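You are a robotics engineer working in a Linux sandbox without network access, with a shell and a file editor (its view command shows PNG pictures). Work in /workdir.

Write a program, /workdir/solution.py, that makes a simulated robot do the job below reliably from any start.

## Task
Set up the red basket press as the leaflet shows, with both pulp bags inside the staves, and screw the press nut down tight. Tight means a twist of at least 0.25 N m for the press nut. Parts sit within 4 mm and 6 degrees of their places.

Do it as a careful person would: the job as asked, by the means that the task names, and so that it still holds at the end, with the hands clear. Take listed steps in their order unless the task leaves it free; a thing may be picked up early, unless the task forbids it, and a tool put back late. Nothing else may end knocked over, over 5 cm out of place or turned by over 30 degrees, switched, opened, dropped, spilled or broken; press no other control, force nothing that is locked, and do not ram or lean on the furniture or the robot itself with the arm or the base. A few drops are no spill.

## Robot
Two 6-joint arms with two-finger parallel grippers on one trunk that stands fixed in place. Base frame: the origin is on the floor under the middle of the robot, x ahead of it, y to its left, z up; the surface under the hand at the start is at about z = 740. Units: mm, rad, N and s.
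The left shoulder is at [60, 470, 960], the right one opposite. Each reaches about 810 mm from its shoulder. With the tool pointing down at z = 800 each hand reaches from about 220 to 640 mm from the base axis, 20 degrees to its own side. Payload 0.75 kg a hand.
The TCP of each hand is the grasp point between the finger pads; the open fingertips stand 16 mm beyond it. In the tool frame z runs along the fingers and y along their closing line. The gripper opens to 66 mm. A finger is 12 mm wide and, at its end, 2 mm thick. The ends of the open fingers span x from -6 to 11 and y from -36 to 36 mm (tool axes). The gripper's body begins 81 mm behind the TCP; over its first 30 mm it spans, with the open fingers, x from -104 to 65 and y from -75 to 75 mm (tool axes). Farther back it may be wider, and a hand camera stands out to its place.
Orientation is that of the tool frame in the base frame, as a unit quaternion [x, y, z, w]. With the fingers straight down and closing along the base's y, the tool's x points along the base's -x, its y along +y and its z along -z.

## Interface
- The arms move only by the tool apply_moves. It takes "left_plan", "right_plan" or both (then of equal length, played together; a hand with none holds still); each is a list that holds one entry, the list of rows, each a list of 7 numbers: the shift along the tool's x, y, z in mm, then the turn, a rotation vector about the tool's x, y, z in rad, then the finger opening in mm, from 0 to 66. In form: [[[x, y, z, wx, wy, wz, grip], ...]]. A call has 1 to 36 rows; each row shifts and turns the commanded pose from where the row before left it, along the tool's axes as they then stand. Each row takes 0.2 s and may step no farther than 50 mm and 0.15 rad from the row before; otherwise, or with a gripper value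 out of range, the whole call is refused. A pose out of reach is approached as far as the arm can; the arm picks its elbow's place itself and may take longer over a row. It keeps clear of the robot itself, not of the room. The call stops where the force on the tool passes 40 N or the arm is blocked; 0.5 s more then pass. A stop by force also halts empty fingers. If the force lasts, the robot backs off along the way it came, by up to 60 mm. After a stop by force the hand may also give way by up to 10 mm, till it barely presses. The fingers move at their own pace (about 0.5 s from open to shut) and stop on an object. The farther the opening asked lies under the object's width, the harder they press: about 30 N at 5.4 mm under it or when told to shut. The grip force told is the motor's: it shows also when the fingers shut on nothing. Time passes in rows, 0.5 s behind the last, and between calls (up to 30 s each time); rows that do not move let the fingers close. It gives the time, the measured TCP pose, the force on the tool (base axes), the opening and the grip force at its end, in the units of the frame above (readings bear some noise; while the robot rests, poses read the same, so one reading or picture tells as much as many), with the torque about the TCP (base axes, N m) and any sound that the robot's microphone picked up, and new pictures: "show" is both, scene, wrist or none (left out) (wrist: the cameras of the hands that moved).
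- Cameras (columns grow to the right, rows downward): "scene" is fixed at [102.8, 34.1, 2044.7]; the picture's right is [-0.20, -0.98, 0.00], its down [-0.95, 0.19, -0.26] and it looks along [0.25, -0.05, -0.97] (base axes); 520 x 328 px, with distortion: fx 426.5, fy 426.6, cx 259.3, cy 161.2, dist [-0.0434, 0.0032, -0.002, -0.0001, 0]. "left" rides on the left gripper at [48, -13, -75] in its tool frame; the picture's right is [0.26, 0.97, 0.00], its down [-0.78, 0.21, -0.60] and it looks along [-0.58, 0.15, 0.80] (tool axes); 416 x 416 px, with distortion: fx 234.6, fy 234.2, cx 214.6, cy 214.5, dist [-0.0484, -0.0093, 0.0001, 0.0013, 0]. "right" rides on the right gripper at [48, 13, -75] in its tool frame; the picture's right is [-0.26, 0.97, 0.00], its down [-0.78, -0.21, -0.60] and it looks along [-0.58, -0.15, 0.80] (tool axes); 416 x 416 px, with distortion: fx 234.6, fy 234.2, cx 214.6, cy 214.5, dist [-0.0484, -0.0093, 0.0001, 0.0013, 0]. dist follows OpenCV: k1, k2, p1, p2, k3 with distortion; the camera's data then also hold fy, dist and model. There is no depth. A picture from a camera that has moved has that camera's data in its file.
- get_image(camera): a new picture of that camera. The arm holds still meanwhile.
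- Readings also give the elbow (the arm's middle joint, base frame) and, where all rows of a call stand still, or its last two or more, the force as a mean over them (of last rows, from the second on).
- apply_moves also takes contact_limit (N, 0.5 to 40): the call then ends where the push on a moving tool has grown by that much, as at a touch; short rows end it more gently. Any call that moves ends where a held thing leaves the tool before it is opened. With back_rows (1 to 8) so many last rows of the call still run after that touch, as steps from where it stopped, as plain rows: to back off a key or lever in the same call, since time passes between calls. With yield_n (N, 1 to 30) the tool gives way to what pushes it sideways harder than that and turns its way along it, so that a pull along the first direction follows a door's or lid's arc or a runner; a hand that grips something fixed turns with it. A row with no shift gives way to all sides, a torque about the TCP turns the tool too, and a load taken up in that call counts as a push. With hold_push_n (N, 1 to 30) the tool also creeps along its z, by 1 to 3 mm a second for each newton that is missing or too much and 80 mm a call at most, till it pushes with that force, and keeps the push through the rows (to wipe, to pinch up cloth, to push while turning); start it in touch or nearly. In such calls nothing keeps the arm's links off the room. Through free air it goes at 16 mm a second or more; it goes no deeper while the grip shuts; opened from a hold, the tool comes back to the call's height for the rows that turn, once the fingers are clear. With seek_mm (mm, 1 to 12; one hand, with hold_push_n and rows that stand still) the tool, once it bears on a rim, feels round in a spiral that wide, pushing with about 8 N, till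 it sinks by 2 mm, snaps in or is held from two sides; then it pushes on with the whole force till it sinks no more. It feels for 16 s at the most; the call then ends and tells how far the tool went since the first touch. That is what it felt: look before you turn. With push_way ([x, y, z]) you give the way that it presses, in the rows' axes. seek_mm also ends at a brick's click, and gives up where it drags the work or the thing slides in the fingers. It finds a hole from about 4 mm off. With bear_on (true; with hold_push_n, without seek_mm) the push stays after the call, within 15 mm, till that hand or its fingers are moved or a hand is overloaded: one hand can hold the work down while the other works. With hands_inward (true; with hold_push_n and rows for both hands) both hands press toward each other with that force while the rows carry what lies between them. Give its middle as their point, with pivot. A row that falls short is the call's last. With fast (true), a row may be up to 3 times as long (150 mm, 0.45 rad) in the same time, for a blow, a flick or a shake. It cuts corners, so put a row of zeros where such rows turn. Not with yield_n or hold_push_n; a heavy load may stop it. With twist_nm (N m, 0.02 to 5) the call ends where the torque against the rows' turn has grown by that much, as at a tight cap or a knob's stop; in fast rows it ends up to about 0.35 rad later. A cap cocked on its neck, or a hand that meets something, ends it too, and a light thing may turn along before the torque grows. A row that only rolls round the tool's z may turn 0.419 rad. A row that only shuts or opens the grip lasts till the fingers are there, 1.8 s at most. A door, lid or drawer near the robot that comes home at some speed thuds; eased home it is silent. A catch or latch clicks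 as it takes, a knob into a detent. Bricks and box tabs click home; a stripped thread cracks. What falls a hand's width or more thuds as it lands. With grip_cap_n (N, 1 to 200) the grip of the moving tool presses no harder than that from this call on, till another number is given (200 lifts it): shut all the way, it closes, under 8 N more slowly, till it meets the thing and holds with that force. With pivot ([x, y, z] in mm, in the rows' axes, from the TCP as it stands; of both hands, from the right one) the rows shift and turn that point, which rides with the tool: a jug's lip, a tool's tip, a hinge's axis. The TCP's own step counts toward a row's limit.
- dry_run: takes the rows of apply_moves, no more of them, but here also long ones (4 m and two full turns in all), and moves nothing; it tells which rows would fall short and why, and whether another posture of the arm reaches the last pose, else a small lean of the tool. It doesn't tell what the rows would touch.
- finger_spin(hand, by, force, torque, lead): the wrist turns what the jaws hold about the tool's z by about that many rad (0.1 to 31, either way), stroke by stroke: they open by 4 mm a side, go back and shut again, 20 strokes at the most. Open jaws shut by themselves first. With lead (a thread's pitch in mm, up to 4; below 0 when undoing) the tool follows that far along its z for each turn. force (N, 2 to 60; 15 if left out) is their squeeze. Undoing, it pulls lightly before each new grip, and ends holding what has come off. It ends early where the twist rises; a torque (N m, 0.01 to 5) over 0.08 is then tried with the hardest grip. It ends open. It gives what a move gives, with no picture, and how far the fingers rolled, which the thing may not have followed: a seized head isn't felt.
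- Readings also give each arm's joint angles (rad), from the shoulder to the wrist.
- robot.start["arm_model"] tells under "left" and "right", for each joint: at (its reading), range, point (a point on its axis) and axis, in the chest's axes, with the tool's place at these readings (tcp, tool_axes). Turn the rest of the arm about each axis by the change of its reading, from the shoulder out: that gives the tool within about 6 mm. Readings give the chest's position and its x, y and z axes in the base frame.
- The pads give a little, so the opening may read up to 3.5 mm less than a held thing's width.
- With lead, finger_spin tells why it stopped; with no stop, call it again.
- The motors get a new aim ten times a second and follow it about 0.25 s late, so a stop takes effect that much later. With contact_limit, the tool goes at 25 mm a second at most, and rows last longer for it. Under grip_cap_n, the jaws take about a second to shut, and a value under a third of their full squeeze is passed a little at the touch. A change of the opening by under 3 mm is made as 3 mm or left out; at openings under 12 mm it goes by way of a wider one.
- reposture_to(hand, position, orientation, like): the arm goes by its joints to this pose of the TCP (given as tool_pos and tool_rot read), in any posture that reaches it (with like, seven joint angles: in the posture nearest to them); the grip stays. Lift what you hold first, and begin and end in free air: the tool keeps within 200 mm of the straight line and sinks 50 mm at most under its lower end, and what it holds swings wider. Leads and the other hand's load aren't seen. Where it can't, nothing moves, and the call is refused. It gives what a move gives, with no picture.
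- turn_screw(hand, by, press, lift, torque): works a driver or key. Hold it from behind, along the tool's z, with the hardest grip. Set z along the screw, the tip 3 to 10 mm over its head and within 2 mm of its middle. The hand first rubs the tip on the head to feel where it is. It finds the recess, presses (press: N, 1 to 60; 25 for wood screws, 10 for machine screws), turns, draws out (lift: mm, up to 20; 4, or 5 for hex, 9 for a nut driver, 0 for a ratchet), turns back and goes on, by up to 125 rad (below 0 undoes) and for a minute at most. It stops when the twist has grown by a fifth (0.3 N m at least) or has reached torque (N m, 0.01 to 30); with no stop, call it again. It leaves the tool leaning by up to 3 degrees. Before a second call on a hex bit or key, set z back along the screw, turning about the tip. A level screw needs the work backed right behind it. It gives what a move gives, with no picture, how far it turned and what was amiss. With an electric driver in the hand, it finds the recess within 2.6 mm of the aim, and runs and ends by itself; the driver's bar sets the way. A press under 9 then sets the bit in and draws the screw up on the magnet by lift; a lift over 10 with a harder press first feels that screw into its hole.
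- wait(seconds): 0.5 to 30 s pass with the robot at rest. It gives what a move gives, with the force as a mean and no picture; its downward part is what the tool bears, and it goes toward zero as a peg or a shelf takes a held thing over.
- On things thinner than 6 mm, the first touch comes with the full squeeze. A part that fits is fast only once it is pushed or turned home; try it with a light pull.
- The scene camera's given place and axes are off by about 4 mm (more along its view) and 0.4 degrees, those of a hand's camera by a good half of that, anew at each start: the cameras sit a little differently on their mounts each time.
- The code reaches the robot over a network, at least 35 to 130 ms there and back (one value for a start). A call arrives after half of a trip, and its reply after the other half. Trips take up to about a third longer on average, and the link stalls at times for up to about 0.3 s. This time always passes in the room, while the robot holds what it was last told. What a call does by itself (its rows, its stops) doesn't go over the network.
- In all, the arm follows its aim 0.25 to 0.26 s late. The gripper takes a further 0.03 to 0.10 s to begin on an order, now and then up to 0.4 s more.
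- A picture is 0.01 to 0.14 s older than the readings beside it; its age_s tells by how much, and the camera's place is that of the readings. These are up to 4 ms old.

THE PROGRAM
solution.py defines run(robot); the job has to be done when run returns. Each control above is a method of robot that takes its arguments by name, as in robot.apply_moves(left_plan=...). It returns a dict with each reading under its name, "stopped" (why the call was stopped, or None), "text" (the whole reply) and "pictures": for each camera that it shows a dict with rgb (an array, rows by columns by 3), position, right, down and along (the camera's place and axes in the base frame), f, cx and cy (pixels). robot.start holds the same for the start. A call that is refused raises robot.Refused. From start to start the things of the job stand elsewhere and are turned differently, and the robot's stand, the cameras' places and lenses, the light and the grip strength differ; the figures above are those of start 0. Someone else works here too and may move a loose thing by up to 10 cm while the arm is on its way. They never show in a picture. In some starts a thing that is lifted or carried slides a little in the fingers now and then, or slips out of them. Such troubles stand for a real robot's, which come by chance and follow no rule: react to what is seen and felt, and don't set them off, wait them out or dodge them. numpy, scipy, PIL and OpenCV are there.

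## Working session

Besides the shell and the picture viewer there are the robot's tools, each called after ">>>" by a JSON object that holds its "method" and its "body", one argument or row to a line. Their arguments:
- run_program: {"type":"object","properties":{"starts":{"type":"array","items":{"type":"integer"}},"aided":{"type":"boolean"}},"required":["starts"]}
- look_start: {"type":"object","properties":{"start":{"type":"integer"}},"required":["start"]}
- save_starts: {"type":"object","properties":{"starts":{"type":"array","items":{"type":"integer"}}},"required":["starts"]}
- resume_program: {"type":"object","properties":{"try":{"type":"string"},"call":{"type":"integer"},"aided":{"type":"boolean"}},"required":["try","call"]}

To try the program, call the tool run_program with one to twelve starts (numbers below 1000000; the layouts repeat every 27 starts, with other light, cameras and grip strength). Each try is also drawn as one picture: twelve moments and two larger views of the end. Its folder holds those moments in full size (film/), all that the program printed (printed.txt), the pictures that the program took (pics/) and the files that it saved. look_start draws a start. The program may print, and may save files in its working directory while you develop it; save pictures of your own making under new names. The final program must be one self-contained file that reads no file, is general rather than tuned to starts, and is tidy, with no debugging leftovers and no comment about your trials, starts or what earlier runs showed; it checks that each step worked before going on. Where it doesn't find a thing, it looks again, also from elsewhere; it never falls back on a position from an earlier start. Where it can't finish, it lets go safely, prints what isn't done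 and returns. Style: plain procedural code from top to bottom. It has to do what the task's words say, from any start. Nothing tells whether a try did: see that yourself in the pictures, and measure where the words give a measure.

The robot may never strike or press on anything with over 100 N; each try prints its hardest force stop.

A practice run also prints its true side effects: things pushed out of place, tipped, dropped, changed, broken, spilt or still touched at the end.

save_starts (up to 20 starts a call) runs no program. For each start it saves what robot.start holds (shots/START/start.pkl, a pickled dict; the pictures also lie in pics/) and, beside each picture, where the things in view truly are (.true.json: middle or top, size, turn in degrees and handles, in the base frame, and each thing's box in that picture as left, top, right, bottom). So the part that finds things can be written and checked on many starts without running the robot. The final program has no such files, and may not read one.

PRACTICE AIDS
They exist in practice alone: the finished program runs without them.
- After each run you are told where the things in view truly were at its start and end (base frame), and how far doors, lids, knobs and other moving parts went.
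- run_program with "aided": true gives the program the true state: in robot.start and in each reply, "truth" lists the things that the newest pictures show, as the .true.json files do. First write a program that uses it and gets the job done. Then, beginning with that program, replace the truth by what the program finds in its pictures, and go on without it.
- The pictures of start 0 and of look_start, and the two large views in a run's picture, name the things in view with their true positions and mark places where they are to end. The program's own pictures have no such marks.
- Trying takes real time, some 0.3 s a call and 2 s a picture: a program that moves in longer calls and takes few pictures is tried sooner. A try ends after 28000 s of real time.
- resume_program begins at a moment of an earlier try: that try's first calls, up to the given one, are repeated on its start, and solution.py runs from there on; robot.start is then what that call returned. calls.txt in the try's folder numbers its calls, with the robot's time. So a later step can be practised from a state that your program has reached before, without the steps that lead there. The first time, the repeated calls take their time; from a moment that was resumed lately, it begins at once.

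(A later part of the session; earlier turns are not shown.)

```bash
cd /workdir; cat dev/src/7_grips.py; cat dev/src/9_run.py
```

```text
# ---------------------------------------------------------------- grips

TILTS = np.arange(-40, 86, 5) * DEG
HANDOVER_COST, DETOUR_COST = 2.0, 7.0
NO_PLAN = dict(cost=np.inf)
WAY_TO_TABLE = shift(z=[0, 15, 35])


def grip_set(kind, x, y, z, heading, tilt, cost, skew=0.0, widest=61, rest=np.eye(4)):
    """Tool poses in the part's frame with the pads shut on it at these points, less those where the hand would meet the
    part. A skewed grip is turned off the part's faces, which lets a hand reach farther."""
    x, y, z, heading, tilt, cost, skew = np.broadcast_arrays(x, y, z, heading, tilt, cost, skew)
    T = inverse(rest) @ shift(x, y, z) @ pointing(heading + skew, tilt) @ shift(*-PAD)
    x, y, z = np.moveaxis(apply(inverse(T), surface_points(KINDS[kind]['mesh']['quads'], 2.5)), -1, 0)
    back, front, recess = (np.interp(z, FINGER[:, 0], FINGER[:, k]) for k in (1, 2, 3))
    between = (x > back) & (x < front) & (np.abs(y) < 36) & (z < FINGER[-1, 0])
    high, low = np.where(between, y - recess, -36).max(1), np.where(between, y + recess, 36).min(1)
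    T, fits = T @ shift(y=(high + low) / 2), high - low < widest
    for hand in HANDS:
        centres, radii = hand_balls(hand, high - low + 3.5)
        fits &= (distance_to(KINDS[kind], apply(T, centres).reshape(-1, 3)).reshape(len(T), -1) - 1.2 * radii).min(1) > 0
    return some(dict(T=T, width=high - low, cost=cost, skew=skew), fits)


def some(grips, which):
    return {key: value[which] for key, value in grips.items()}


def joined(*sets):
    return {key: np.concatenate([grips[key] for grips in sets]) for key in sets[0]}


def stave_grips():
    """Across the faces or across the edges; at a stretch, with the very tips of the fingers."""
    narrow, tilt, depth = combinations([0, 1, 2], TILTS, [6, 10, 15, 22, 30, 45, 55])
    tips = narrow == 2
    cost = 3 * narrow + np.maximum(2 * (tilt - 0.2), 0) + 6 * np.maximum(0.1 - tilt, 0) + 0.6 * np.maximum(14 - depth, 0)
    grips = grip_set('stave', -5.0 * tips, 0, STAVE_LENGTH - depth, (narrow == 0) * PI / 2, tilt, np.where(tips & ((depth > 15) | (tilt < 0.6)), np.inf, cost))
    return some(grips, grips['cost'] < np.inf)


def bag_grips():
    """Across the flat and the round side, beside the middle, where the spindle will be."""
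    def grips(tilts, offsets, skews):
        end, turned, tilt, offset, depth, skew = combinations([1, -1], [0, 1], tilts, offsets, [10, 15], skews)
        cost = 0.4 * (offset - 14) + 2 * tilt + 0.3 * (15 - depth) + 2 * turned + 20 * skew
        return grip_set('bag', 26, end * offset, BAG_HEIGHT - depth, turned * PI - end * PI / 2, tilt * (1 - 2 * turned), cost, end * skew)
    return joined(grips(TILTS[8:-3], [14, 17, 20, 24], [0.0]), grips(TILTS[13:-3], [19, 24], [0.2, 0.35]))


def block_grips():
    skew, offset, tilt, height = combinations(0.2 * np.arange(-2, 3), [0, 22], TILTS[4:-2], [15, 19])
    cost = 2 * np.abs(tilt - 0.15) + 0.17 * (height - 15) + 0.1 * offset + 18 * np.abs(skew)
    return grip_set('block', 0, -offset, height, PI / 2, tilt, cost, skew)


def hoop_grips():
    side, tilt, depth = combinations([1, -1], TILTS[6:-3], [4, 7])
    return grip_set('hoop', 60.8, side * depth * np.sin(tilt), 22 - depth * np.cos(tilt), side * PI / 2, tilt,
                    3 * np.abs(tilt - 0.1) + 0.3 * (depth - 4), widest=15.5)


def middle_grips(kind, width, heights, heading=0.0):
    """Grips across a part's axis, with the pads at one of these heights, the best first."""
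    tilt, k = combinations(TILTS[4:-2], range(len(heights)))
    return grip_set(kind, 0, 0, np.array(heights)[k], heading, tilt, 2 * np.abs(tilt - 0.15) + 0.7 * k, widest=width + 1.5)


def fallen_grips(kind, places, heights):
    """Grips at these places along a part that has fallen over, which leave room for the other hand."""
    x, z, heading, tilt = combinations(places, heights, [0, PI], TILTS[4:-4:2])
    return joined(*[grip_set(kind, x, 0, z, heading, tilt, np.abs(tilt) + 0.2 * z, rest=rest) for rest in FALLEN[kind]])


GRIPS = {'stave': stave_grips(), 'bag': bag_grips(), 'hoop': hoop_grips(), 'plate': middle_grips('plate', 40, [38, 42]),
         'block': block_grips(), 'washer': middle_grips('washer', 34, [6, 7, 8, 9, 10]),
         'nut': middle_grips('nut', 28, [19, 22, 24, 26], PI / 4)}
GIVING_GRIPS = some(dict(GRIPS['stave'], cost=0.3 * GRIPS['stave']['cost']), apply(GRIPS['stave']['T'], [PAD])[:, 0, 2] < STAVE_LENGTH - 40)
FALLEN_GRIPS = {'block': fallen_grips('block', [-34, 34], [22]), 'stave': fallen_grips('stave', [25, 40, 55], [13])}


def variants(name, any_turn=False):
    """The turns that leave a part looking the same."""
    return spin('z', np.arange(0, 2 * PI - 0.01, PI / 12 if any_turn else kind_of(name)['period'] or PI / 12))


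def strain(q):
    """A toll for a nearly straight elbow or wrist and for joints near their ends."""
    return 14 * np.maximum(0.95 - q[..., 2], 0) + 14 * np.maximum(0.6 - q[..., 4], 0) + 10 * np.maximum(0.15 - joint_room(q), 0)


def way_costs(hand, way, width, slack, but, least=1.5):
    """The cost of each of n ways (steps x n tool poses) for fingers that are open by slack, and shut at its first pose."""
    cost = np.where(reachable(hand, way).all(0), strain(joints_for(hand, way)).max(0), np.inf)
    room = np.where(cost < np.inf, np.inf, least)
    for T, extra in [(way[0], 0)] + [(step, slack) for step in way]:
        k = room > least
        room[k] = np.minimum(room[k], hand_room(hand, T[k], np.minimum(width[k] + extra, 66), but))
    return cost + np.where(room > least, 0.25 * np.maximum(7 - room, 0) ** 2, np.inf)


def best_of(cost, turns):
    """For each grip, the least of its costs over the part's turns, and that turn."""
    cost = cost.reshape(len(turns), -1)
    return cost.min(0), turns[cost.argmin(0)]


def cheapest(plans):
    return min([NO_PLAN, *plans], key=lambda plan: plan['cost'])


def hover_height(name, at, T):
    """How far above these tool poses the fingers are well clear of a part that lies at that pose."""
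    return apply(at, kind_of(name)['points'])[:, 2].max() + 26 - apply(T, [PAD])[..., 0, 2]


def holder(name):
    return THINGS[name]['parent'] if THINGS[name]['parent'] in HANDS and name in parts() else None


def grips_for(hand, name, grips, at=None):
    """Those of the grips in which this hand can pick the part up, each with the turn of the part's frame that it is
    meant for; of a part that is held, the grip that it is held in."""
    if at is None and holder(name):
        held = dict(T=inverse(THINGS[name]['T']), width=ARMS[holder(name)]['held width'], cost=0.0, skew=0.0, start=np.eye(4))
        return some({key: np.array([value]) for key, value in held.items()}, np.array([holder(name) == hand]))
    at, turns = where(name) if at is None else at, variants(name)
    T = (at @ turns[:, None] @ grips['T']).reshape(-1, 4, 4)
    way = shift(z=np.outer([0, 0.3, 0.6, 1], hover_height(name, at, T))) @ T
    cost, start = best_of(way_costs(hand, way, np.tile(grips['width'], len(turns)), 14, [name]), turns)
    return some(dict(grips, cost=grips['cost'] + cost, start=start), cost < np.inf)


def grips_to(hand, name, grips, goal, way, least=1.5):
    """Those of the grips in which this hand can set the part down by way of poses in the goal's frame, each with the
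    part's turn there."""
    turns = variants(name, name == 'nut')
    T = goal @ way[:, None] @ (turns[:, None] @ grips['T']).reshape(-1, 4, 4)
    cost, turn = best_of(way_costs(hand, T, np.tile(grips['width'], len(turns)), 6, [name], least), turns)
    return some(dict(grips, cost=grips['cost'] + cost, turn=turn), cost < np.inf)


def picks_of(name):
    return {hand: grips_for(hand, name, GRIPS[name.split()[0]]) for hand in HANDS}


def direct_plan(name, picks, goal, way):
    """The cheapest way for one hand, given the grips in which each can pick the part up, to take it to the goal."""
    placings = {hand: grips_to(hand, name, picks[hand], goal, way, -1 if holder(name) else 1.5) for hand in HANDS}
    return cheapest(dict(some(grips, grips['cost'].argmin()), name=name, hand=hand) for hand, grips in placings.items() if len(grips['T']))


def hands_apart(giver, give, taker, take, gap):
    """The clearance between two hands at these poses, and as either of them backs off."""
    (a, ra), (b, rb) = hand_balls(giver, gap), hand_balls(taker, gap)
    a, b = apply(give, a), apply(take, b)
    backs = np.r_[np.outer([0, 20, 45], take[:3, 2]), -np.outer([20, 45], give[:3, 2])]
    return min((cdist(a + back, b) - ra[:, None] - rb).min() for back in backs)


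def meeting_pose(name, giver, give, take):
    """A pose in the air at which one hand can pass the part to the other."""
    x, y, z, yaw, lean, roll = RANDOM.uniform([300, -80, 900, -PI, -0.8, -0.5], [470, 120, 1000, PI, 0.8, 0.5], (4000, 6)).T
    poses = shift(x, y, z) @ spin('z', yaw) @ spin('x', lean) @ spin('y', roll)
    cost, joints = 1.5 * (np.abs(lean) + np.abs(roll)) + (z - 900) / 100, {}
    for hand, grip in ((giver, give), (OTHER[giver], take)):
        way = poses @ grip @ shift(z=np.array([[0.0], [-55]]))
        joints[hand] = q = joints_for(hand, way)
        cost = cost + np.where(reachable(hand, way).all(0), strain(q).max(0) + 0.4 * np.abs(q[0, :, 3:]).sum(1), np.inf)
    for k in np.argsort(cost)[:20]:
        (a, ra), (b, rb) = arm_balls(giver, joints[giver][0, k]), arm_balls(OTHER[giver], joints[OTHER[giver]][1, k])
        apart = (norm(a[:, None] - b, axis=2) - ra[:, None] - rb).min()
        if cost[k] < np.inf and apart > 12 and min(arm_room(h, joints[h][:, k], [OTHER[h], name]).min() for h in HANDS) > 25:
            return poses[k]
    return None


def handover_plan(name, goal, way, giver):
    """The cheapest way for one hand to take a stave by its middle, or a fallen part as it lies, and the other to take it
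    on to the goal."""
    kind, turns = name.split()[0], variants(name)
    gives = grips_for(giver, name, FALLEN_GRIPS[kind] if where(name)[2, 2] < 0.5 else GIVING_GRIPS if name in STAVES else GRIPS[kind])
    takes = grips_to(OTHER[giver], name, GRIPS[kind], goal, way)
    i, k, t = combinations(np.arange(len(gives['T'])), np.arange(len(takes['T'])), np.arange(len(turns)))
    give, take = inverse(turns)[t] @ gives['T'][i], takes['T'][k]
    facing = (give[:, :3, 2] * take[:, :3, 2]).sum(1)
    cost = HANDOVER_COST + gives['cost'][i] + takes['cost'][k] + 6 * np.maximum(facing, 0) ** 2
    pairs = [j for j in np.argsort(cost) if facing[j] < 0.5][:500]
    rooms = [hands_apart(giver, give[j], OTHER[giver], take[j], 30) for j in pairs]
    for total, j in sorted((cost[j] + 0.3 * max(18 - room, 0), j) for j, room in zip(pairs, rooms) if room > 7)[:60:5]:
        meeting = meeting_pose(name, giver, give[j], take[j])
        if meeting is not None:
            return dict(some(gives, i[j]), cost=total, name=name, hand=giver, meeting=meeting,
                        take=dict(some(takes, k[j]), start=turns[t[j]]))
    return NO_PLAN


def free_spots(name):
    """Poses on the table round the base at which the part would have room, the roomier ones first."""
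    x, y, yaw = RANDOM.uniform([-165, -330, -PI], [60, 330, PI], (1200, 3)).T
    spots = shift(where('base')[0, 3] + x, where('base')[1, 3] + y, TABLE) @ spin('z', yaw) @ shift(*-kind_of(name)['middle'][:2])
    points = apply(spots, kind_of(name)['points'][::4])
    room = clearance(points.reshape(-1, 3), [name, 'table']).reshape(len(spots), -1).min(1)
    return [spots[k] for k in np.argsort(-np.minimum(room, 45), kind='stable') if room[k] > 18]


def detour_plan(name, goal=None, way=None):
    """The cheapest way to a spot on the table from which the part can be taken on to the goal in a new grip."""
    def shortlist(grips):
        return some(grips, np.argsort(grips['cost'])[:120:2])
    picks, best = {hand: shortlist(grips) for hand, grips in picks_of(name).items()}, NO_PLAN
    onward = [] if goal is None else [(hand, shortlist(grips_to(hand, name, GRIPS[name.split()[0]], goal, way))) for hand in HANDS]
    least = sum(min([grips['cost'].min(initial=np.inf) for _, grips in choice], default=0) for choice in (picks.items(), onward))
    for count, spot in enumerate(free_spots(name)[:250] if least < np.inf else []):
        then = min([grips_for(hand, name, grips, spot)['cost'].min(initial=np.inf) for hand, grips in onward], default=0)
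        if then + DETOUR_COST < best['cost']:
            plan = direct_plan(name, picks, spot, WAY_TO_TABLE)
            best = cheapest([best, dict(plan, spot=spot, cost=plan['cost'] + then + DETOUR_COST)])
        if best['cost'] < DETOUR_COST + least + 1 + count / 10:
            break
    return best


def remoteness(name):
    """How glad one should be to get a stave placed: those at the end of the arms' reach suit only a few sockets."""
    nearest = norm(middle_of(name)[:2] - SHOULDER[by_nearness(middle_of('rack'))[0]][:2])
    return np.clip((nearest - 550) / 14, 0, 7) if THINGS[name]['parent'] == 'rack' else 0


def best_plan(names, goal, way):
    """Which of the parts to take to the goal, and how; the remote and the earlier ones are preferred."""
    remote = sorted((name for name in names if remoteness(name) > 2), key=remoteness, reverse=True)[:3]
    best, least = NO_PLAN, np.inf
    for count, name in enumerate(remote + [name for name in names if name not in remote], -len(remote)):
        plan = direct_plan(name, picks_of(name), goal, way)
        if name in STAVES and plan['cost'] > HANDOVER_COST + 1.5:
            plan = cheapest([plan] + [handover_plan(name, goal, way, giver) for giver in HANDS])
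        if plan['cost'] - remoteness(name) < least:
            best, least = plan, plan['cost'] - remoteness(name)
        if name in STAVES and count >= 0 and least < 4 + 2 * count:
            break
    if best['cost'] > DETOUR_COST + 5:
        best = cheapest([best] + [detour_plan(name, goal, way) for name in names[:2]])
    if best is NO_PLAN and names[0].split()[0] in FALLEN:
        goals = [(goal, way)] + [(spot, WAY_TO_TABLE) for spot in free_spots(names[0])[:30]]
        plans = (handover_plan(names[0], *goal, giver) for goal in goals for giver in HANDS)
        best = next((plan for plan in plans if plan is not NO_PLAN), NO_PLAN)
    require(best is not NO_PLAN, f'no hand can bring the {names[0]} to its place')
    return best


# ---------------------------------------------------------------- the job

SOCKETS = SIDES @ shift(SOCKET_RADIUS, 0, FLOOR)


def socket_order():
    """An order in which the hand has room at every socket, found by taking the full ring apart in thought."""
    def cost(k):
        return min(grips_to(hand, f'stave in {k}', GRIPS['stave'], where('base') @ SOCKETS[k], SEATING['stave']['way'])['cost'].min(initial=np.inf)
                   + HANDOVER_COST * far for far, hand in enumerate(by_nearness(middle_of('rack'))))
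    for k in range(12):
        put(f'stave in {k}', 'base', SOCKETS[k], np.zeros((6, 6)))
    costs, order = {k: cost(k) for k in range(12)}, []
    while costs:
        k = min(costs, key=costs.get)
        log('  socket', k, costs[k])  #D
        del costs[k]
        forget(f'stave in {k}')
        order.insert(0, k)
        costs.update({j: cost(j) for j in ((k - 1) % 12, (k + 1) % 12) if j in costs})
    return order


def candidates(names):
    """The parts to choose from: one in hand, else one astray, else the rack's staves from its outer side on."""
    names = [name for name in names if name not in NOW['seated']]
    side = SHOULDER[by_nearness(middle_of('rack'))[0]][1]
    return ([name for name in names if holder(name)] or [name for name in names if THINGS[name]['parent'] != 'rack']
            or sorted(names, key=lambda name: abs(where(name)[1, 3] - side) + 0.1 * where(name)[0, 3]))


def advance(names, seat):
    """Does the next thing that brings one of these parts to the seat. Tells whether it now sits there."""
    for name in [name for name in candidates(names) if sits(name, seat)]:
        NOW['seated'].append(name)
        return True
    way = SEATING[names[0].split()[0]]['way']
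    plan = best_plan(candidates(names), where('base') @ seat, way)
    name = plan['name']
    NOW['at work on'] = name, seat
    brief(plan)  #D
    if not (holder(name) and 'take' in plan):
        park(OTHER[plan['hand']])
    if not holder(name):
        pick(plan)
    elif 'take' in plan:
        hand_over(plan)
    elif 'spot' in plan:
        set_down(plan)
    else:
        before = THINGS[name]['T']
        NOW.update(job=(name, seat, plan['turn']))  #D
        carry(name, where('base') @ seat @ way[-1] @ plan['turn'])
        require(observe_held(look(holder(name)), name), f'the {name} is not in the hand as it was')
        if norm(to_twist(inverse(before) @ THINGS[name]['T'])[3:]) < 0.07:
            start_nut(seat, plan['turn']) if name == 'nut' else set_in(name, seat, plan['turn'])
    return False


def screw_on(seat):
    """Does the next thing that gets the nut onto the spindle or, once it is there, screws it down."""
    return screw_down() if sits('nut', seat) else advance(['nut'], seat)


def seen_at_seat(name, seat):
    """Looks whether a lost part has come to rest at its seat; the nut may be anywhere on the spindle's end."""
    yaws = np.arange(0, kind_of(name)['period'], PI / 12) if name in ('block', 'nut') else [0.0]
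    poses = (seat @ shift(z=[10, 7, 4, 1] if name == 'nut' else [0])[:, None] @ spin('z', yaws)).reshape(-1, 4, 4)
    put(name, 'base', poses[0], spread([1.5, 1.5, 1.5, 0.03, 0.03, 0.1]))
    return inspect(name, poses=poses)


def recover():
    """Frees the hands after a mishap and finds out where the part at work is now."""
    name, seat = NOW['at work on']
    last = middle_of(name)
    for hand in HANDS:
        if holder(name) == hand:
            set_grip(hand, 0)
            if ARMS[hand]['gap'] < ARMS[hand]['held width'] - 5:
                forget(name)
        if holder(name) != hand and ARMS[hand]['grip'] == 0:
            set_grip(hand, ARMS[hand]['gap'] + 14)
    for hand in sorted(HANDS, key=lambda hand: hand == holder(name)):
        withdraw(hand)
    if holder(name):
        return
    name = 'rack' if THINGS[name]['parent'] == 'rack' else name
    if name in parts() and inspect(name, spread([3, 3, 3, 0.05, 0.05, 0.1])):
        return
    if norm(last[:2] - where('base')[:2, 3]) < 90 and seen_at_seat(name, seat):
        return
    forget(name)
    NOW['unknown up to'] = TABLE + 75
    near = np.repeat(last[:2], 2) + [-130, 130, -130, 130]
    locate(name, [np.clip(near, np.repeat(WORKSPACE[::2], 2), np.repeat(WORKSPACE[1::2], 2)), WORKSPACE])
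    NOW['unknown up to'] = 0


def persist(step, *arguments):
    """Repeats a step till it tells that it is done, recovering from mishaps."""
    mishaps, NOW['aims'] = 0, cycle(AIMS)
    for _ in range(30):
        try:
            if step(*arguments) is not False:
                return
        except (Trouble, NOW['robot'].Refused) as trouble:
            mishaps += 1
            mishap(trouble)  #D
            require(mishaps < 7, str(trouble))
            recover()
    raise Trouble('it took too many attempts')


def steps():
    """The steps of the leaflet: what each is called, and what does it."""
    for side, yaw in (('far', 0), ('near', PI)):
        yield f'the {side} pulp bag', advance, BAGS, spin('z', yaw) @ shift(z=FLOOR)
    for count, k in enumerate(socket_order()):
        yield f'stave {count + 1} of 12', advance, STAVES, SOCKETS[k]
    for name, z in (('hoop', 121), ('plate', 100), ('block', 150), ('washer', 174)):
        yield f'the {name}', advance, [name], shift(z=z)
    yield 'screwing the nut on', screw_on, shift(z=NUT_SEAT)


def begin(robot):
    begin_beliefs(robot.start)
    NOW.update({'robot': robot, 'unknown up to': TABLE + 170, 'seated': [], 'at work on': ('base', None)})
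    for arm in ARMS.values():
        arm.update(aim=arm['q'], grip=66.0, sense=None)


def stand_back():
    """Sets down whatever is still held and takes both hands clear."""
    for hand in HANDS:
        name = held_by(hand)
        with suppress(Trouble, NOW['robot'].Refused):
            withdraw(hand)
            plan = detour_plan(name) if name else NO_PLAN
            if plan is not NO_PLAN:
                set_down(plan)
    for hand in HANDS:
        with suppress(Trouble, NOW['robot'].Refused):
            set_grip(hand, max(ARMS[hand]['grip'], ARMS[hand]['gap'] + 10))
            for name in children(hand):
                forget(name)
            withdraw(hand)
            park(hand)


def run(robot):
    begin(robot)
    label = 'finding the parts'
    try:
        survey()
        checkpoint('survey')  #D
        for label, *step in steps():
            log('STEP', label)  #D
            persist(*step)
            checkpoint('step')  #D
        print('The press is set up and its nut is tight.')
    except (Trouble, robot.Refused) as trouble:
        log('GAVE UP', trouble)  #D
        print(f'Not done: {label} and all that follows, because {trouble}.')
    stand_back()
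```

```bash
cd /workdir; cat dev/src/4_search.py dev/src/6_survey.py
```

```text
# ---------------------------------------------------------------- finding a part from scratch

WORKSPACE = (245, 790, -570, 450)
ON_TABLE = np.array([1, 1, 0.02, 2e-4, 2e-4, 0])
ON_STAND = shift(z=17)
# How a part lies that has fallen over, with its length along x.
FALLEN = {'block': [shift(z=18) @ spin('z', -PI / 2) @ spin('y', -PI / 2)],
          'stave': [shift(z=5) @ spin('y', PI / 2), shift(z=10.5) @ spin('y', PI / 2) @ spin('z', PI / 2)]}
NOTHING = [np.zeros((0, 4, 3)), np.zeros((0, 3))]


def tones(rgb):
    """Brightness and two colour ratios, each scaled by how much it may vary on one material."""
    r, g, b = np.moveaxis(np.log(np.asarray(rgb, np.float32) + 12), -1, 0)
    return np.stack([g / 0.5, (r - g) / 0.16, (g - b) / 0.2], -1)


def balanced_tones(view):
    """The picture's tones, shifted so that the table has its usual ones."""
    if 'tones' not in view:
        x, y = combinations(np.arange(280, 700, 8.0), np.arange(-500, 500, 8.0))
        uv = pixels(view, apply(inverse(view['camera']), np.c_[x, y, np.full(len(x), TABLE)]))
        u, v = uv[in_picture(view, uv)].astype(int).T
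        seen = tones(view['rgb'])
        table = seen[v, u]
        table = table[np.abs(table - tones(WOOD))[:, 1:].max(1) < 1.6]
        view['tones'] = seen + (tones(WOOD) - np.median(table, 0) if len(table) > 50 else 0)
    return view['tones']


def colour_share(view, shape, T, others):
    """How well the mesh, and the table round it, explain the colours of the picture (0 to 1)."""
    eye = view['camera'][:3, 3]
    quads, colours = faces_at(shape, T)
    area = norm(np.cross(quads[:, 2] - quads[:, 0], quads[:, 3] - quads[:, 1]), axis=1)
    area *= np.maximum((unit(eye - quads.mean(1)) * normals(quads)).sum(1), 0)
    points = np.einsum('nk,nkj->nj', RANDOM.dirichlet(np.ones(4), 200), quads[RANDOM.choice(len(quads), 200, p=area / area.sum())])
    low, high = quads.min((0, 1))[:2], quads.max((0, 1))[:2]
    points = np.r_[points, level((low + high) / 2 + circle(1, 40) * ((high - low) * 0.6 + 12), TABLE)]
    uv = pixels(view, apply(inverse(view['camera']), points))
    met, colour = cast(eye, unit(points - eye), np.r_[others[0], quads], np.r_[others[1], colours])
    ok = in_picture(view, uv) & (met > norm(points - eye, axis=1) - 1)
    u, v = np.rint(uv[ok]).astype(int).T
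    alike = np.exp(-0.25 * ((balanced_tones(view)[v, u] - tones(colour[ok])) ** 2).sum(1))
    own, round_it = np.split(alike, [ok[:200].sum()])
    return (0.1 + own.mean()) * min(1, (round_it.sum() + 2) / (len(round_it) + 2) / 0.5) if len(own) > 10 else 0.0


def edge_maps(view):
    """For each of 12 directions, how much the picture has an edge across it there or close by."""
    if 'maps' not in view:
        G = gradients(view, 0.9)[79:-79, 79:-79]
        maps = [norm(G[..., :3] * np.cos(a) + G[..., 3:] * np.sin(a), axis=2) for a in np.arange(12) * PI / 12]
        maps = [np.tanh(1.5 * np.maximum(m - 1.3 * maps[k - 6], 0)).astype(np.float32) for k, m in enumerate(maps)]
        view['maps'] = np.array([cv2.blur(cv2.dilate(m, np.ones((2, 2))), (2, 2), anchor=(0, 0)) for m in maps])
    return view['maps']


def covered(view, quads):
    """The pixels that these faces cover."""
    X = apply(inverse(view['camera']), quads)
    X = X[(X[..., 2].min(1) > 4) & ((normals(X) * X[:, 0]).sum(1) < 0)]
    mask = np.zeros(view['size'][::-1], np.uint8)
    for quad in np.clip(pixels(view, X), -3e3, 3e3).astype(np.int32):
        cv2.fillConvexPoly(mask, quad, 1)
    return mask


def likely_poses(view, name, rest, area, count=8):
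    """Poses on the table at which the part's edges would lie best on those of the picture."""
    kind, (shape, members) = kind_of(name), shape_of(name)
    hidden = np.pad(cv2.dilate(covered(view, backdrop(view, members + ['stand'])[0]), np.ones((3, 3))), 1, constant_values=1)
    maps = np.where(hidden, np.float32(0.15), edge_maps(view))
    period = kind['period'] if rest[2, 2] > 0.9 else 2 * PI
    yaws = {'base': [0], 'leaflet': [-0.26, 0.26], 'rack': [-0.52, 0, 0.52]}.get(name, np.arange(0, period or 0.1, PI / 6))
    middle = apply(rest, kind['middle']) * [1, 1, 0]
    centred = shift(*-middle) @ rest
    centre = [(area[0] + area[1]) / 2, (area[2] + area[3]) / 2, TABLE]
    step = np.clip(1.5 * min(norm(centre - view['camera'][:3, 3]), 1.3 * (view['camera'][2, 3] - TABLE)) / view['f'], 2, 5)
    turns = int(np.ceil(0.25 * kind['radius'] / step)) if period else 1
    xs, ys = [np.linspace(a, b, 2 * int(np.ceil((b - a) / step / 30)) + 1) for a, b in (area[:2], area[2:])]
    dx, dy, turn = combinations(*[np.arange(a[0] - a[1], a[1] - a[0], step) for a in (xs, ys)], ((np.arange(turns) + 0.5) / turns - 0.5) * PI / 6)
    moves = np.c_[dx, dy, 0 * dx, 0 * dx, 0 * dx, turn].T.astype(np.float32)
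    found = []
    for x, y, yaw in zip(*combinations(xs[1::2], ys[1::2], yaws)):
        T = shift(x, y, TABLE)
        samples = edge_samples(view, shape, T @ spin('z', yaw) @ centred, NOTHING, 60 if kind['radius'] < 60 else 200, border=-60)
        if samples is None:
            continue
        motion = samples['motion'] @ adjoint(inverse(spin('z', yaw) @ centred))
        at = (samples['uv'][..., None].astype(np.float32) + 1.5 + motion.astype(np.float32) @ moves).astype(np.int32)
        across = np.rint(np.arctan2(samples['across'][:, 1], samples['across'][:, 0]) * 12 / PI).astype(int) % 12
        score = samples['trust'] @ maps[across[:, None], np.clip(at[:, 1], 0, maps.shape[1] - 1), np.clip(at[:, 0], 0, maps.shape[2] - 1)]
        for _ in range(2):
            k = score.argmax()
            found.append((score[k] / samples['trust'].sum(), x + dx[k], y + dy[k], yaw + turn[k]))
            score[np.hypot(dx - dx[k], dy - dy[k]) < 25] = 0
    chosen = []
    for entry in sorted(found, reverse=True):
        if len(chosen) < count and sum(np.hypot(entry[1] - c[1], entry[2] - c[2]) < 25 for c in chosen) < 2:
            chosen.append(entry)
    return [shift(x, y, TABLE) @ spin('z', yaw) @ centred for _, x, y, yaw in chosen]


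def table_spread(name, T, sd, turn):
    """The covariance of a part that can only slide and turn on the table."""
    about = inverse(T) @ shift(*apply(T, kind_of(name)['middle']))
    return spread(ON_TABLE * sd + [0, 0, 0, 0, 0, turn * (kind_of(name)['period'] > 0)], about)


def search(views, name, area, rest):
    """The place in the area that the pictures together favour for a part that rests so: (merit, pose), or (0, None)."""
    shape, members = shape_of(name)
    others = [backdrop(view, members + ['stand']) for view in views]
    best = 0, None
    for first in views:
        for T in likely_poses(first, name, rest, area):
            if clearance(apply(T, [kind_of(name)['middle']]), members + ['stand'])[0] < 2:
                continue
            merits, weights = [0], [0.25]
            for view, rest_of_scene in sorted(zip(views, others), key=lambda pair: pair[0] is not first):
                fit = fit_edges(view, shape, T, table_spread(name, T, 3.5, 0.06), rest_of_scene)
                if fit is not None:
                    fitted = T @ from_twist(fit['twist'])
                    merits.append((fit['match'] - 0.4) * colour_share(view, shape, fitted, rest_of_scene) ** 0.5)
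                    weights.append(np.sqrt(min(fit['count'], 120) / 60) * min(1, fit['share'] / 0.4))
                    T = fitted if view is first else T
                    trace_search(view, name, fitted, fit, merits[-1])  #D
                if view is first and merits[-1] < 0.07:
                    break
            if np.average(merits, weights=weights) > best[0]:
                best = np.average(merits, weights=weights), T
    return best


# ---------------------------------------------------------------- the survey

STAVES = [f'stave {k}' for k in range(12)]
BAGS = ['bag 0', 'bag 1']
LOOSE = ['hoop', 'plate', *BAGS, 'nut', 'washer', 'block']


def patch(x, y, radius, z=TABLE + 20):
    return level(np.r_[circle(radius, 8), [[0, 0]]] + [x, y], z)


def by_nearness(point):
    return sorted(HANDS, key=lambda hand: norm(point[:2] - SHOULDER[hand][:2]))


def rests_of(name):
    """The ways in which a part may rest on the table, the usual one first."""
    return [ON_STAND] * (name == 'washer') + [np.eye(4)] + FALLEN.get(name.split()[0], [])


def find(views, name, area=WORKSPACE, rest=None):
    """Searches the pictures for a part and, if it is there, believes it."""
    rest = rests_of(name)[0] if rest is None else rest
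    merit, T = search(views, name, area, rest)
    log('  find', name, round(merit, 2), T if T is None else (T[:3, 3].round(), round(yaw_of(T) / DEG)))  #D
    if merit < {'nut': 0.12, 'washer': 0.12, 'bag': 0.22}.get(name.split()[0], 0.16) + 0.03 * (len(views) == 1):
        return False
    fresh = name not in THINGS
    put(name, 'table', T, table_spread(name, T, 12, 0.06))
    if name == 'rack' and fresh:
        for stave, slot in zip(STAVES, RACK_SLOTS):
            put(stave, 'rack', slot, spread([0.3, 0.3, 0.1, 0.003, 0.003, 0.01]))
    if rest is ON_STAND:
        put('stand', 'table', T @ inverse(rest), table_spread('stand', T, 3, 0))
    return True


def inspect(name, doubt=0.0, poses=None):
    """Looks at a part from close by, with one hand's camera and then with the other's, till it is seen where it should
    be or at one of these poses."""
    points = apply(where(name), kind_of(name)['points'][::len(kind_of(name)['points']) // 20])
    for hand in by_nearness(middle_of(name)):
        view = look_at(hand, points, 190, but=[name])
        if view and observe_any(view, name, [THINGS[name]['T']] if poses is None else poses, doubt):
            return True
    return False


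def close_views(area):
    """Pictures from the hands' cameras that together cover the area."""
    xs, ys = [np.linspace(a, b, 2 * int(np.ceil((b - a) / 280)) + 1)[1::2] for a, b in (area[:2], area[2:])]
    for y, x in zip(*combinations(ys, xs)):
        view = look_at(by_nearness(np.array([x, y]))[0], patch(x, y, 130), 350, (0, -0.1, 0), parts())
        if view:
            yield view, (x - 150, x + 150, y - 150, y + 150)


def locate(name, areas=(WORKSPACE,)):
    """Looks for a part, in one area after the other, from above and from the hands."""
    for area in areas:
        for hand in HANDS:
            park(hand)
        scene = look('scene')
        for view, part in close_views(area):
            for rest in rests_of(name):
                if find([view, scene], name, part, rest) or find([view], name, part, rest):
                    if name not in LOOSE + STAVES or inspect(name):
                        return
                    forget(name)
    raise Trouble(f'the {name} was not found')


SIDES = spin('z', np.arange(12) * PI / 6)


def brass_round_base(view):
    """How much of the base's brass spout shows at each of its twelve sides, which otherwise look alike."""
    spouts = apply(where('base') @ SIDES, [[-r, 0, 30] for r in range(102, 118, 2)])
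    uv = pixels(view, apply(inverse(view['camera']), spouts))
    u, v = np.moveaxis(np.clip(uv, 0, np.array(view['size']) - 1).astype(int), -1, 0)
    yellow = np.clip(balanced_tones(view)[v, u] @ [0, -1, 1] - 1, 0, 4)
    return (yellow * in_picture(view, uv)).mean(1)


def survey():
    """Finds the parts and calibrates both arms on the base."""
    for hand in HANDS:
        park(hand)
    scene = look('scene')
    for name, area in (('leaflet', (650, 900, -400, 200)), ('base', WORKSPACE), ('rack', WORKSPACE)):
        if find([scene], name, area):
            observe(scene, name)
        else:
            locate(name, [area])
    brass = {hand: [] for hand in HANDS}
    for hand in HANDS:
        for distance, wish in ((380, (0, 0.2, 0)), (300, (0.7, 0.5, -0.8)), (260, (-0.7, 0.6, 0.8))):
            view = look_at(hand, patch(*where('base')[:2, 3], 90, TABLE + 50), distance, wish, ['base'])
            if view and 'base' in view['bearings']:
                brass[hand].append(brass_round_base(view))
        require(brass[hand], f'the {hand} camera does not see the base')
        park(hand)
    log('BRASS', np.sum(brass['left'] + brass['right'], 0))  #D
    relabel('base', SIDES[np.sum(brass['left'] + brass['right'], 0).argmax()])
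    views = [look_at(hand, patch(x, y, 150), 400, (0, -0.1, 0), parts())
             for hand, x, y in (('right', 380, -130), ('right', 400, -400), ('right', 630, -380), ('left', 400, 150))]
    for hand in HANDS:
        park(hand)
    views = [view for view in [look('scene'), *views] if view]
    for name in [name for name in LOOSE if not find(views, name)]:
        locate(name)
    NOW['unknown up to'] = 0
```

```bash
cd /workdir; cat dev/trace.py; cat dev/m6.py; cat dev/m8.py; grep -n "HAND\|take" runs/050_start284/log.txt | head -20
```

```text
import pickle, os, time, copy, gzip
np.set_printoptions(precision=2, suppress=True, linewidth=170)
TRACE = dict(file=None, calls=0, fits=[])
def log(*a):
    if TRACE['file']: print(*a, file=TRACE['file'], flush=True)
def trace_fit(view, name, fit):
    if fit is None: log('   fit', view['name'], name, None); return
    log('   fit', view['name'], name, 'n=%d sh=%.2f m=%.2f s=%.1f' % (fit['count'], fit['share'], fit['match'], fit['surprise']), fit['twist'] * [1, 1, 1, 57.3, 57.3, 57.3], 'sw %.2f' % TRACE['edges'][3][6], '' if convincing(fit) else 'NO')
    TRACE['fits'].append((TRACE['calls'], view['name'], name, fit['uv'].astype(np.float32), convincing(fit)))
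def trace_edges(samples, found, residual, x): TRACE['edges'] = (samples, found, residual, x)
def trace_search(view, name, T, fit, merit):
    TRACE.setdefault('search', []).append((view['name'], name, T, fit['match'], fit['count'], merit, fit['uv']))
def trace_move(hand, rows, options, reply):
    a = ARMS[hand]
    log('   move#%d' % TRACE['calls'], hand, len(rows), 'lag', ((a['aim'] - a['q']) * 1000).round(1), 'at', where(hand)[:3, 3].round(1), 'F', np.array(reply[hand + '_ft_force']), 'gap', reply[hand + '_finger_gap'], options or '', ('STOP ' + str(reply['stopped'])) if reply['stopped'] else '')
class Tap:
    def __init__(s, robot): s.robot = robot; s.start = robot.start; s.Refused = robot.Refused; s.log = []
    def __getattr__(s, name):
        def call(**k):
            r = getattr(s.robot, name)(**k); TRACE['calls'] += 1
            s.log.append((TRACE['calls'], name, k, {a: b for a, b in r.items() if a != 'pictures'}))
            if r.get('pictures'): checkpoint('pic', r); log('  picture #%d' % TRACE['calls'], list(r['pictures']))
            t = r.get('text', '')
            if name != 'apply_moves' and name != 'get_image' or 'sound' in t or 'heard' in t: log('   text:', ' | '.join(l for l in t.splitlines() if not l.startswith(('left_', 'right_', 'chest', 't:'))))
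            return r
        return call
def checkpoint(tag, reply=None):
    now = {k: v for k, v in NOW.items() if k not in ('robot', 'reply', 'cov', 'views', 'aims')}
    pics = {k: dict(p, rgb=None) for k, p in reply['pictures'].items()} if reply else None
    with gzip.open('ck/%s%04d.gz' % (tag, TRACE['calls']), 'wb', 1) as f: pickle.dump((THINGS, ARMS, now, NOW['cov'] if tag != 'pic' else NOW['cov'].astype(np.float32), pics, TRACE['calls']), f)
    if tag != 'pic': log('CHECKPOINT', tag, TRACE['calls'])
def restore(path):
    t, a, n, cov, pics, calls = pickle.load(gzip.open(path))
    THINGS.clear(); THINGS.update(t); ARMS.clear(); ARMS.update(a); NOW.update(n, cov=cov.astype(float)); TRACE['calls'] = calls
    return pics
def traced(robot, main):
    os.makedirs('ck', exist_ok=True); TRACE.update(file=open('log.txt', 'w'), calls=0, fits=[]); tap = Tap(robot); t0 = time.time(); c0 = time.process_time()
    try: main(tap)
    except Exception:
        import traceback; log(traceback.format_exc()); print(traceback.format_exc()[-600:])
    finally:
        log('END calls', TRACE['calls'], 'real %.0f cpu %.0f' % (time.time() - t0, time.process_time() - c0)); checkpoint('end')
        pickle.dump((tap.log, TRACE['fits']), open('calls.pkl', 'wb'))
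def resume(robot, path):
    restore('/workdir/runs/' + path); NOW.update(robot=robot); note_readings(robot.start)
    for a in ARMS.values(): a.setdefault('sense', None); a.setdefault('skew', 0.0)
def brief(plan):
    t = lambda g: 't%d z%d w%d' % (round(np.arccos(-g['T'][2, 2]) / DEG * -np.sign(g['T'][2, 0] + 1e-9)), round(apply(g['T'], PAD)[2]), g['width']) + (' skew %d' % round(g['skew'] / DEG) if g['skew'] else '')
    log('PLAN', '#%d' % TRACE['calls'], plan['name'], plan['hand'], 'held' if holder(plan['name']) else 'pick', 'cost %.1f' % plan['cost'], t(plan), *(('-> hand-over', t(plan['take'])) if 'take' in plan else ()), *(('-> spot', plan['spot'][:2, 3].round()) if 'spot' in plan else ()))
def mishap(trouble):
    log('MISHAP', '#%d' % TRACE['calls'], trouble); checkpoint('mishap'); TRACE.setdefault('mishaps', []).append('#%d %s' % (TRACE['calls'], str(trouble)[:70]))
def state(tag):
    name, seat, turn = NOW['job']; v = to_twist(inverse(where('base') @ seat) @ where(name) @ inverse(turn))
    H = relative(name, 'base')[1]
    log('== ', tag, (v * [1, 1, 1, 57.3, 57.3, 57.3]).round(1), 'sd', np.sqrt(np.diag(H @ NOW['cov'] @ H.T)) * [1, 1, 1, 57.3, 57.3, 57.3])
main = run
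def run(robot): traced(robot, main)
def rest(robot):
    resume(robot, CK)
    NOW.setdefault('aims', cycle(AIMS))
    name, seat = NOW['at work on']
    log('at work on', name)
    if RECOVER:
        try: recover()
        except Trouble as t: log('RECOVER FAILED', t); raise
    used = [THINGS[s]['T'][:3, 3] for s in NOW['seated'] if s in STAVES]
    empty = sorted((S for S in SOCKETS if min([norm(u - S[:3, 3]) for u in used], default=9) > 5), key=lambda S: norm(S - seat))
    todo = [('stave', advance, STAVES, S) for S in empty]
    todo += [(name, advance, [name], shift(z=z)) for name, z in (('hoop', 121), ('plate', 100), ('block', 150), ('washer', 174)) if name not in NOW['seated']]
    for label, *step in (todo + [('screwing', screw_on, shift(z=NUT_SEAT))])[:COUNT]:
        log('STEP', label); persist(*step); checkpoint('step')
    stand_back()
CK, RECOVER, COUNT = '048_start249/ck/mishap0457.gz', True, 2
def run(robot): traced(robot, rest)
```

```bash
cd /workdir; cat dev/src/1_geometry.py; sed -n 1,120p dev/src/2_models.py
```

```text
"""Sets up the basket press: bags, staves, hoop, plate, block, washer and nut.

Every part has a mesh. The meshes are fitted to the edges in the pictures, and one Kalman filter keeps
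the poses of the parts together with the errors of the arms and of the cameras. Grips and paths are
chosen against that model, and each step is checked by sight or touch before the next one begins.
Units: mm, rad, N. Poses are 4 x 4 matrices; twists are (shift, turn) in the moving frame.
"""
from contextlib import suppress
from itertools import cycle, islice

import cv2
import numpy as np
from scipy.linalg import block_diag
from scipy.sparse.csgraph import dijkstra
from scipy.spatial.distance import cdist
from scipy.spatial.transform import Rotation

PI = np.pi
DEG = PI / 180
TABLE = 740.0
HANDS = ('left', 'right')
OTHER = {'left': 'right', 'right': 'left'}
RANDOM = np.random.default_rng(0)
norm = np.linalg.norm


class Trouble(Exception):
    """A step did not go as it should."""


def require(condition, complaint):
    if not condition:
        raise Trouble(complaint)


# ---------------------------------------------------------------- poses

def shift(x=0.0, y=0.0, z=0.0):
    p = np.stack(np.broadcast_arrays(x, y, z), -1)
    T = np.tile(np.eye(4), p.shape[:-1] + (1, 1))
    T[..., :3, 3] = p
    return T


def spin(axis, angle):
    """A turn about 'x', 'y' or 'z'."""
    i, j = {'x': (1, 2), 'y': (2, 0), 'z': (0, 1)}[axis]
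    T = np.tile(np.eye(4), np.shape(angle) + (1, 1))
    T[..., i, i] = T[..., j, j] = np.cos(angle)
    T[..., j, i] = np.sin(angle)
    T[..., i, j] = -np.sin(angle)
    return T


def pose(rotation, position):
    T = np.eye(4)
    T[:3, :3], T[:3, 3] = rotation, position
    return T


def inverse(T):
    return np.linalg.inv(T)


def apply(T, points):
    """Points (n x 3) moved by one pose, or by each of many."""
    return np.asarray(points, float) @ np.swapaxes(T[..., :3, :3], -1, -2) + (T[:3, 3] if T.ndim == 2 else T[..., None, :3, 3])


def from_twist(v):
    return pose(Rotation.from_rotvec(v[3:]).as_matrix(), v[:3])


def to_twist(T):
    return np.r_[T[:3, 3], Rotation.from_matrix(T[:3, :3]).as_rotvec()]


def adjoint(T):
    R = T[:3, :3]
    return np.block([[R, np.cross(T[:3, 3], R.T).T], [np.zeros((3, 3)), R]])


def unit(v):
    return v / (norm(v, axis=-1, keepdims=True) + 1e-12)


def yaw_of(T):
    return np.arctan2(T[1, 0], T[0, 0])


def wrap(angle, period=2 * PI):
    return (angle + period / 2) % period - period / 2


def pointing(heading, tilt):
    """The tool pointing down, its fingers leaning by tilt toward heading and closing across it."""
    return spin('z', heading) @ spin('y', PI - np.asarray(tilt))


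def combinations(*values):
    return [a.ravel() for a in np.meshgrid(*values, indexing='ij')]


# ---------------------------------------------------------------- the arms

SHOULDER = {'left': np.array([60.0, 470, 960]), 'right': np.array([60.0, -470, 960])}
AXES = 'zyyzyz'
LINKS = np.array([[0, 0, 0], [59.55, 0, 300], [0, 0, 200], [0, 0, 100], [0, 0, 104.75], [0, 0, 95.0]])
UPPER_ARM, FOREARM, WRIST = np.hypot(59.55, 300), 300.0, 199.75
CROOK = np.arctan2(59.55, 300)
LOWEST = np.array([-2.9, -1.5, CROOK + 0.2, -2.6, 0.28, -2.93])
HIGHEST = np.array([2.9, 1.205, 2.75, 2.6, 2.1, 2.93])


def link_poses(hand, q):
    """The frames of the six joints and of the TCP."""
    T, frames = shift(*SHOULDER[hand]), []
    for j in range(6):
        frames.append(T @ spin(AXES[j], q[..., j]))
        T = frames[-1] @ shift(*LINKS[j])
    return frames + [T]


def forward(hand, q):
    return link_poses(hand, q)[-1]


def jacobian(hand, q):
    """The TCP's twist for a turn of each joint."""
    frames = link_poses(hand, q)
    back = inverse(frames[-1])
    return np.stack([adjoint(back @ F)[:, 3 + 'xyz'.index(a)] for F, a in zip(frames, AXES)], 1)


def solve_joints(hand, T, least_bend=0.0):
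    """Joint angles for TCP poses, with the wrist bent downward; out of reach the elbow has its least bend."""
    w = T[..., :3, 3] - WRIST * T[..., :3, 2] - SHOULDER[hand]
    waist = np.arctan2(w[..., 1], w[..., 0])
    bend = np.arccos(np.clip(((w * w).sum(-1) - UPPER_ARM ** 2 - FOREARM ** 2) / (2 * UPPER_ARM * FOREARM), -1, np.cos(least_bend)))
    shoulder = (np.arctan2(np.hypot(w[..., 0], w[..., 1]), w[..., 2]) - CROOK
                - np.arctan2(FOREARM * np.sin(bend), UPPER_ARM + FOREARM * np.cos(bend)))
    M = spin('y', -shoulder - bend - CROOK) @ spin('z', -waist) @ T
    return np.stack([waist, shoulder, bend + CROOK, np.arctan2(M[..., 1, 2], M[..., 0, 2]),
                     np.arccos(np.clip(M[..., 2, 2], -1, 1)), np.arctan2(M[..., 2, 1], -M[..., 2, 0])], -1)


def joint_room(q):
    """How far the joints stay inside their usable ranges."""
    return np.minimum(q - LOWEST, HIGHEST - q).min(-1)


# ---------------------------------------------------------------- meshes

def loft(loops):
    """Quads between closed loops that run anticlockwise, up the outside and in over the top."""
    a = np.array(loops, float)
    b = np.roll(a, -1, 1)
    return np.stack([a[:-1], b[:-1], b[1:], a[1:]], 2).reshape(-1, 4, 3)


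def level(outline, z):
    return np.c_[outline, np.full(len(outline), z)]


def circle(r, n, phase=0.0):
    a = np.arange(n) * 2 * PI / n + phase
    return r * np.c_[np.cos(a), np.sin(a)]


def rectangle(x0, x1, y0, y1):
    return np.array([[x1, y1], [x0, y1], [x0, y0], [x1, y0]], float)


def lathe(profile, n=32, phase=0.0):
    return loft([level(circle(r, n, phase), z) for r, z in profile])


def prism(outline, z0, z1):
    middle = outline * 0 + outline.mean(0)
    return loft([level(middle, z0), level(outline, z0), level(outline, z1), level(middle, z1)])


def box(x0, x1, y0, y1, z0, z1):
    return prism(rectangle(x0, x1, y0, y1), z0, z1)


def around(quads, n):
    return np.concatenate([apply(spin('z', 2 * PI * i / n), quads) for i in range(n)])


def normals(quads):
    return unit(np.cross(quads[:, 2] - quads[:, 0], quads[:, 3] - quads[:, 1]))


def mesh(*pieces):
    """Faces and edges from pieces: (quads, colours of tops and sides, how far their edges are trusted)."""
    quads = np.concatenate([p[0] for p in pieces])
    colours = np.concatenate([np.tile(np.array(p[1], float), (len(p[0]), 1, 1)) for p in pieces])
    trust = np.concatenate([np.full(len(p[0]), p[2]) for p in pieces])
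    shared = {}
    for face, corners in enumerate(np.round(quads + 1e-4, 2)):
        for k in range(4):
            a, b = tuple(corners[k]), tuple(corners[(k + 1) % 4])
            if a != b:
                shared.setdefault((min(a, b), max(a, b)), []).append(face)
    ends = np.array(list(shared))
    faces = np.array([(f[0], f[-1]) for f in shared.values()])
    sides = normals(quads)[faces]
    flat = np.where(faces[:, 0] == faces[:, 1], 0, (sides[:, 0] * sides[:, 1]).sum(1))
    keep = (flat < 0.9999) & (trust[faces].max(1) > 0)
    return dict(quads=quads, colours=colours, ends=ends[keep], sides=sides[keep], sharp=flat[keep] < 0.75,
                trust=trust[faces].max(1)[keep])


def faces_at(shape, T):
    """The faces of a mesh at a pose, with their colours in the light from above."""
    quads, top, side = apply(T, shape['quads']), shape['colours'][:, 0], shape['colours'][:, 1]
    return quads, side + (top - side) * np.maximum(normals(quads)[:, 2:], 0)


def merged(placed):
    """One mesh from (mesh, pose) pairs."""
    moved = [dict(m, quads=apply(T, m['quads']), ends=apply(T, m['ends']), sides=m['sides'] @ T[:3, :3].T) for m, T in placed]
    return {key: np.concatenate([m[key] for m in moved]) for key in moved[0]}


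def slab(x0, x1, y0, y1, z0, z1, inner=-1e3, outer=1e3, lean=0.0):
    """A solid for clearance checks: a box, cut to the ring between two radii and leant about y."""
    return np.array([x0, y0, z0]), np.array([x1, y1, z1]), inner, outer, lean


def ring(inner, outer, z0, z1):
    return slab(-1e3, 1e3, -1e3, 1e3, z0, z1, inner or -1e3, outer)


def surface_points(quads, spacing):
    """Points on the quads, about that far apart."""
    points = []
    for a, b, c, d in quads:
        u, v = combinations(*[np.linspace(0, 1, int(max(norm(p - q), norm(r - s)) / spacing * 1.5) + 2)
                              for p, q, r, s in ((a, b, d, c), (a, d, b, c))])
        points.append(np.c_[(1 - u) * (1 - v), u * (1 - v), u * v, (1 - u) * v] @ np.array([a, b, c, d]))
    points = np.concatenate(points)
    points = points[np.argsort(-norm(points - points.mean(0), axis=1))]
    return points[np.unique(np.round(points / spacing), axis=0, return_index=True)[1]]


# ---------------------------------------------------------------- the parts of the press

WOOD, BLACK = (150, 118, 85), (38, 38, 45)
RED, DULL_RED, BRIGHT_RED = ((165, 90, 82), (84, 19, 12)), ((108, 55, 51),) * 2, ((175, 88, 76), (115, 45, 30))
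OAK, PINE, WALNUT = ((222, 156, 92), (134, 81, 22)), ((240, 190, 133), (175, 130, 78)), ((81, 48, 27), (61, 30, 7))
IRON, BRASS, STEEL = ((86, 80, 78), (38, 25, 16)), ((252, 178, 55), (152, 100, 27)), ((200, 188, 178),) * 2
CLOTH, VARNISH = ((245, 218, 172), (195, 170, 140)), ((130, 88, 68), (66, 36, 9))
PAPER, HOLE, SEAM = ((232, 215, 199),) * 2, ((48, 13, 9),) * 2, ((165, 130, 90),) * 2
FLOOR, RIM, SOCKET_RADIUS, SPINDLE_TOP = 30.0, 56.0, 56.3, 191.5
STAVE_LENGTH, BAG_HEIGHT, LEAFLET_LEAN = 110.0, 70.0, 0.497
RACK_SLOTS = shift(*combinations(66 * np.arange(-1.5, 2), 50.0 * np.arange(-1, 2), [8.0]))


def base_mesh():
    corner, t = 1 / np.cos(PI / 12), np.tan(PI / 12)
    cell = np.array([[65.6, 65.6 * t], [47.8, 47.8 * t], [47.8, -47.8 * t], [65.6, -65.6 * t]])
    socket = rectangle(SOCKET_RADIUS - 5.45, SOCKET_RADIUS + 5.45, -11, 11)
    return mesh((lathe([(96.2, 28.5), (96.2, 46)], 48), RED, 0.15), (lathe([(96.2, 46), (92.7, 46)], 48), RED, 0.6),
                (lathe([(92.7, 46), (92.7, 23.5)], 48), RED, 0.15), (lathe([(92.7, 23.5), (0, 23.5)], 48), DULL_RED, 0),
                (lathe([(65.6 * corner, 23.5), (65.6 * corner, RIM)], 12, PI / 12), RED, 0.15),
                (lathe([(47.8 * corner, RIM), (47.8 * corner, 23.5)], 12, PI / 12), RED, 0),
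                (around(loft([level(cell, RIM), level(socket, RIM)]), 12), RED, 1),
```

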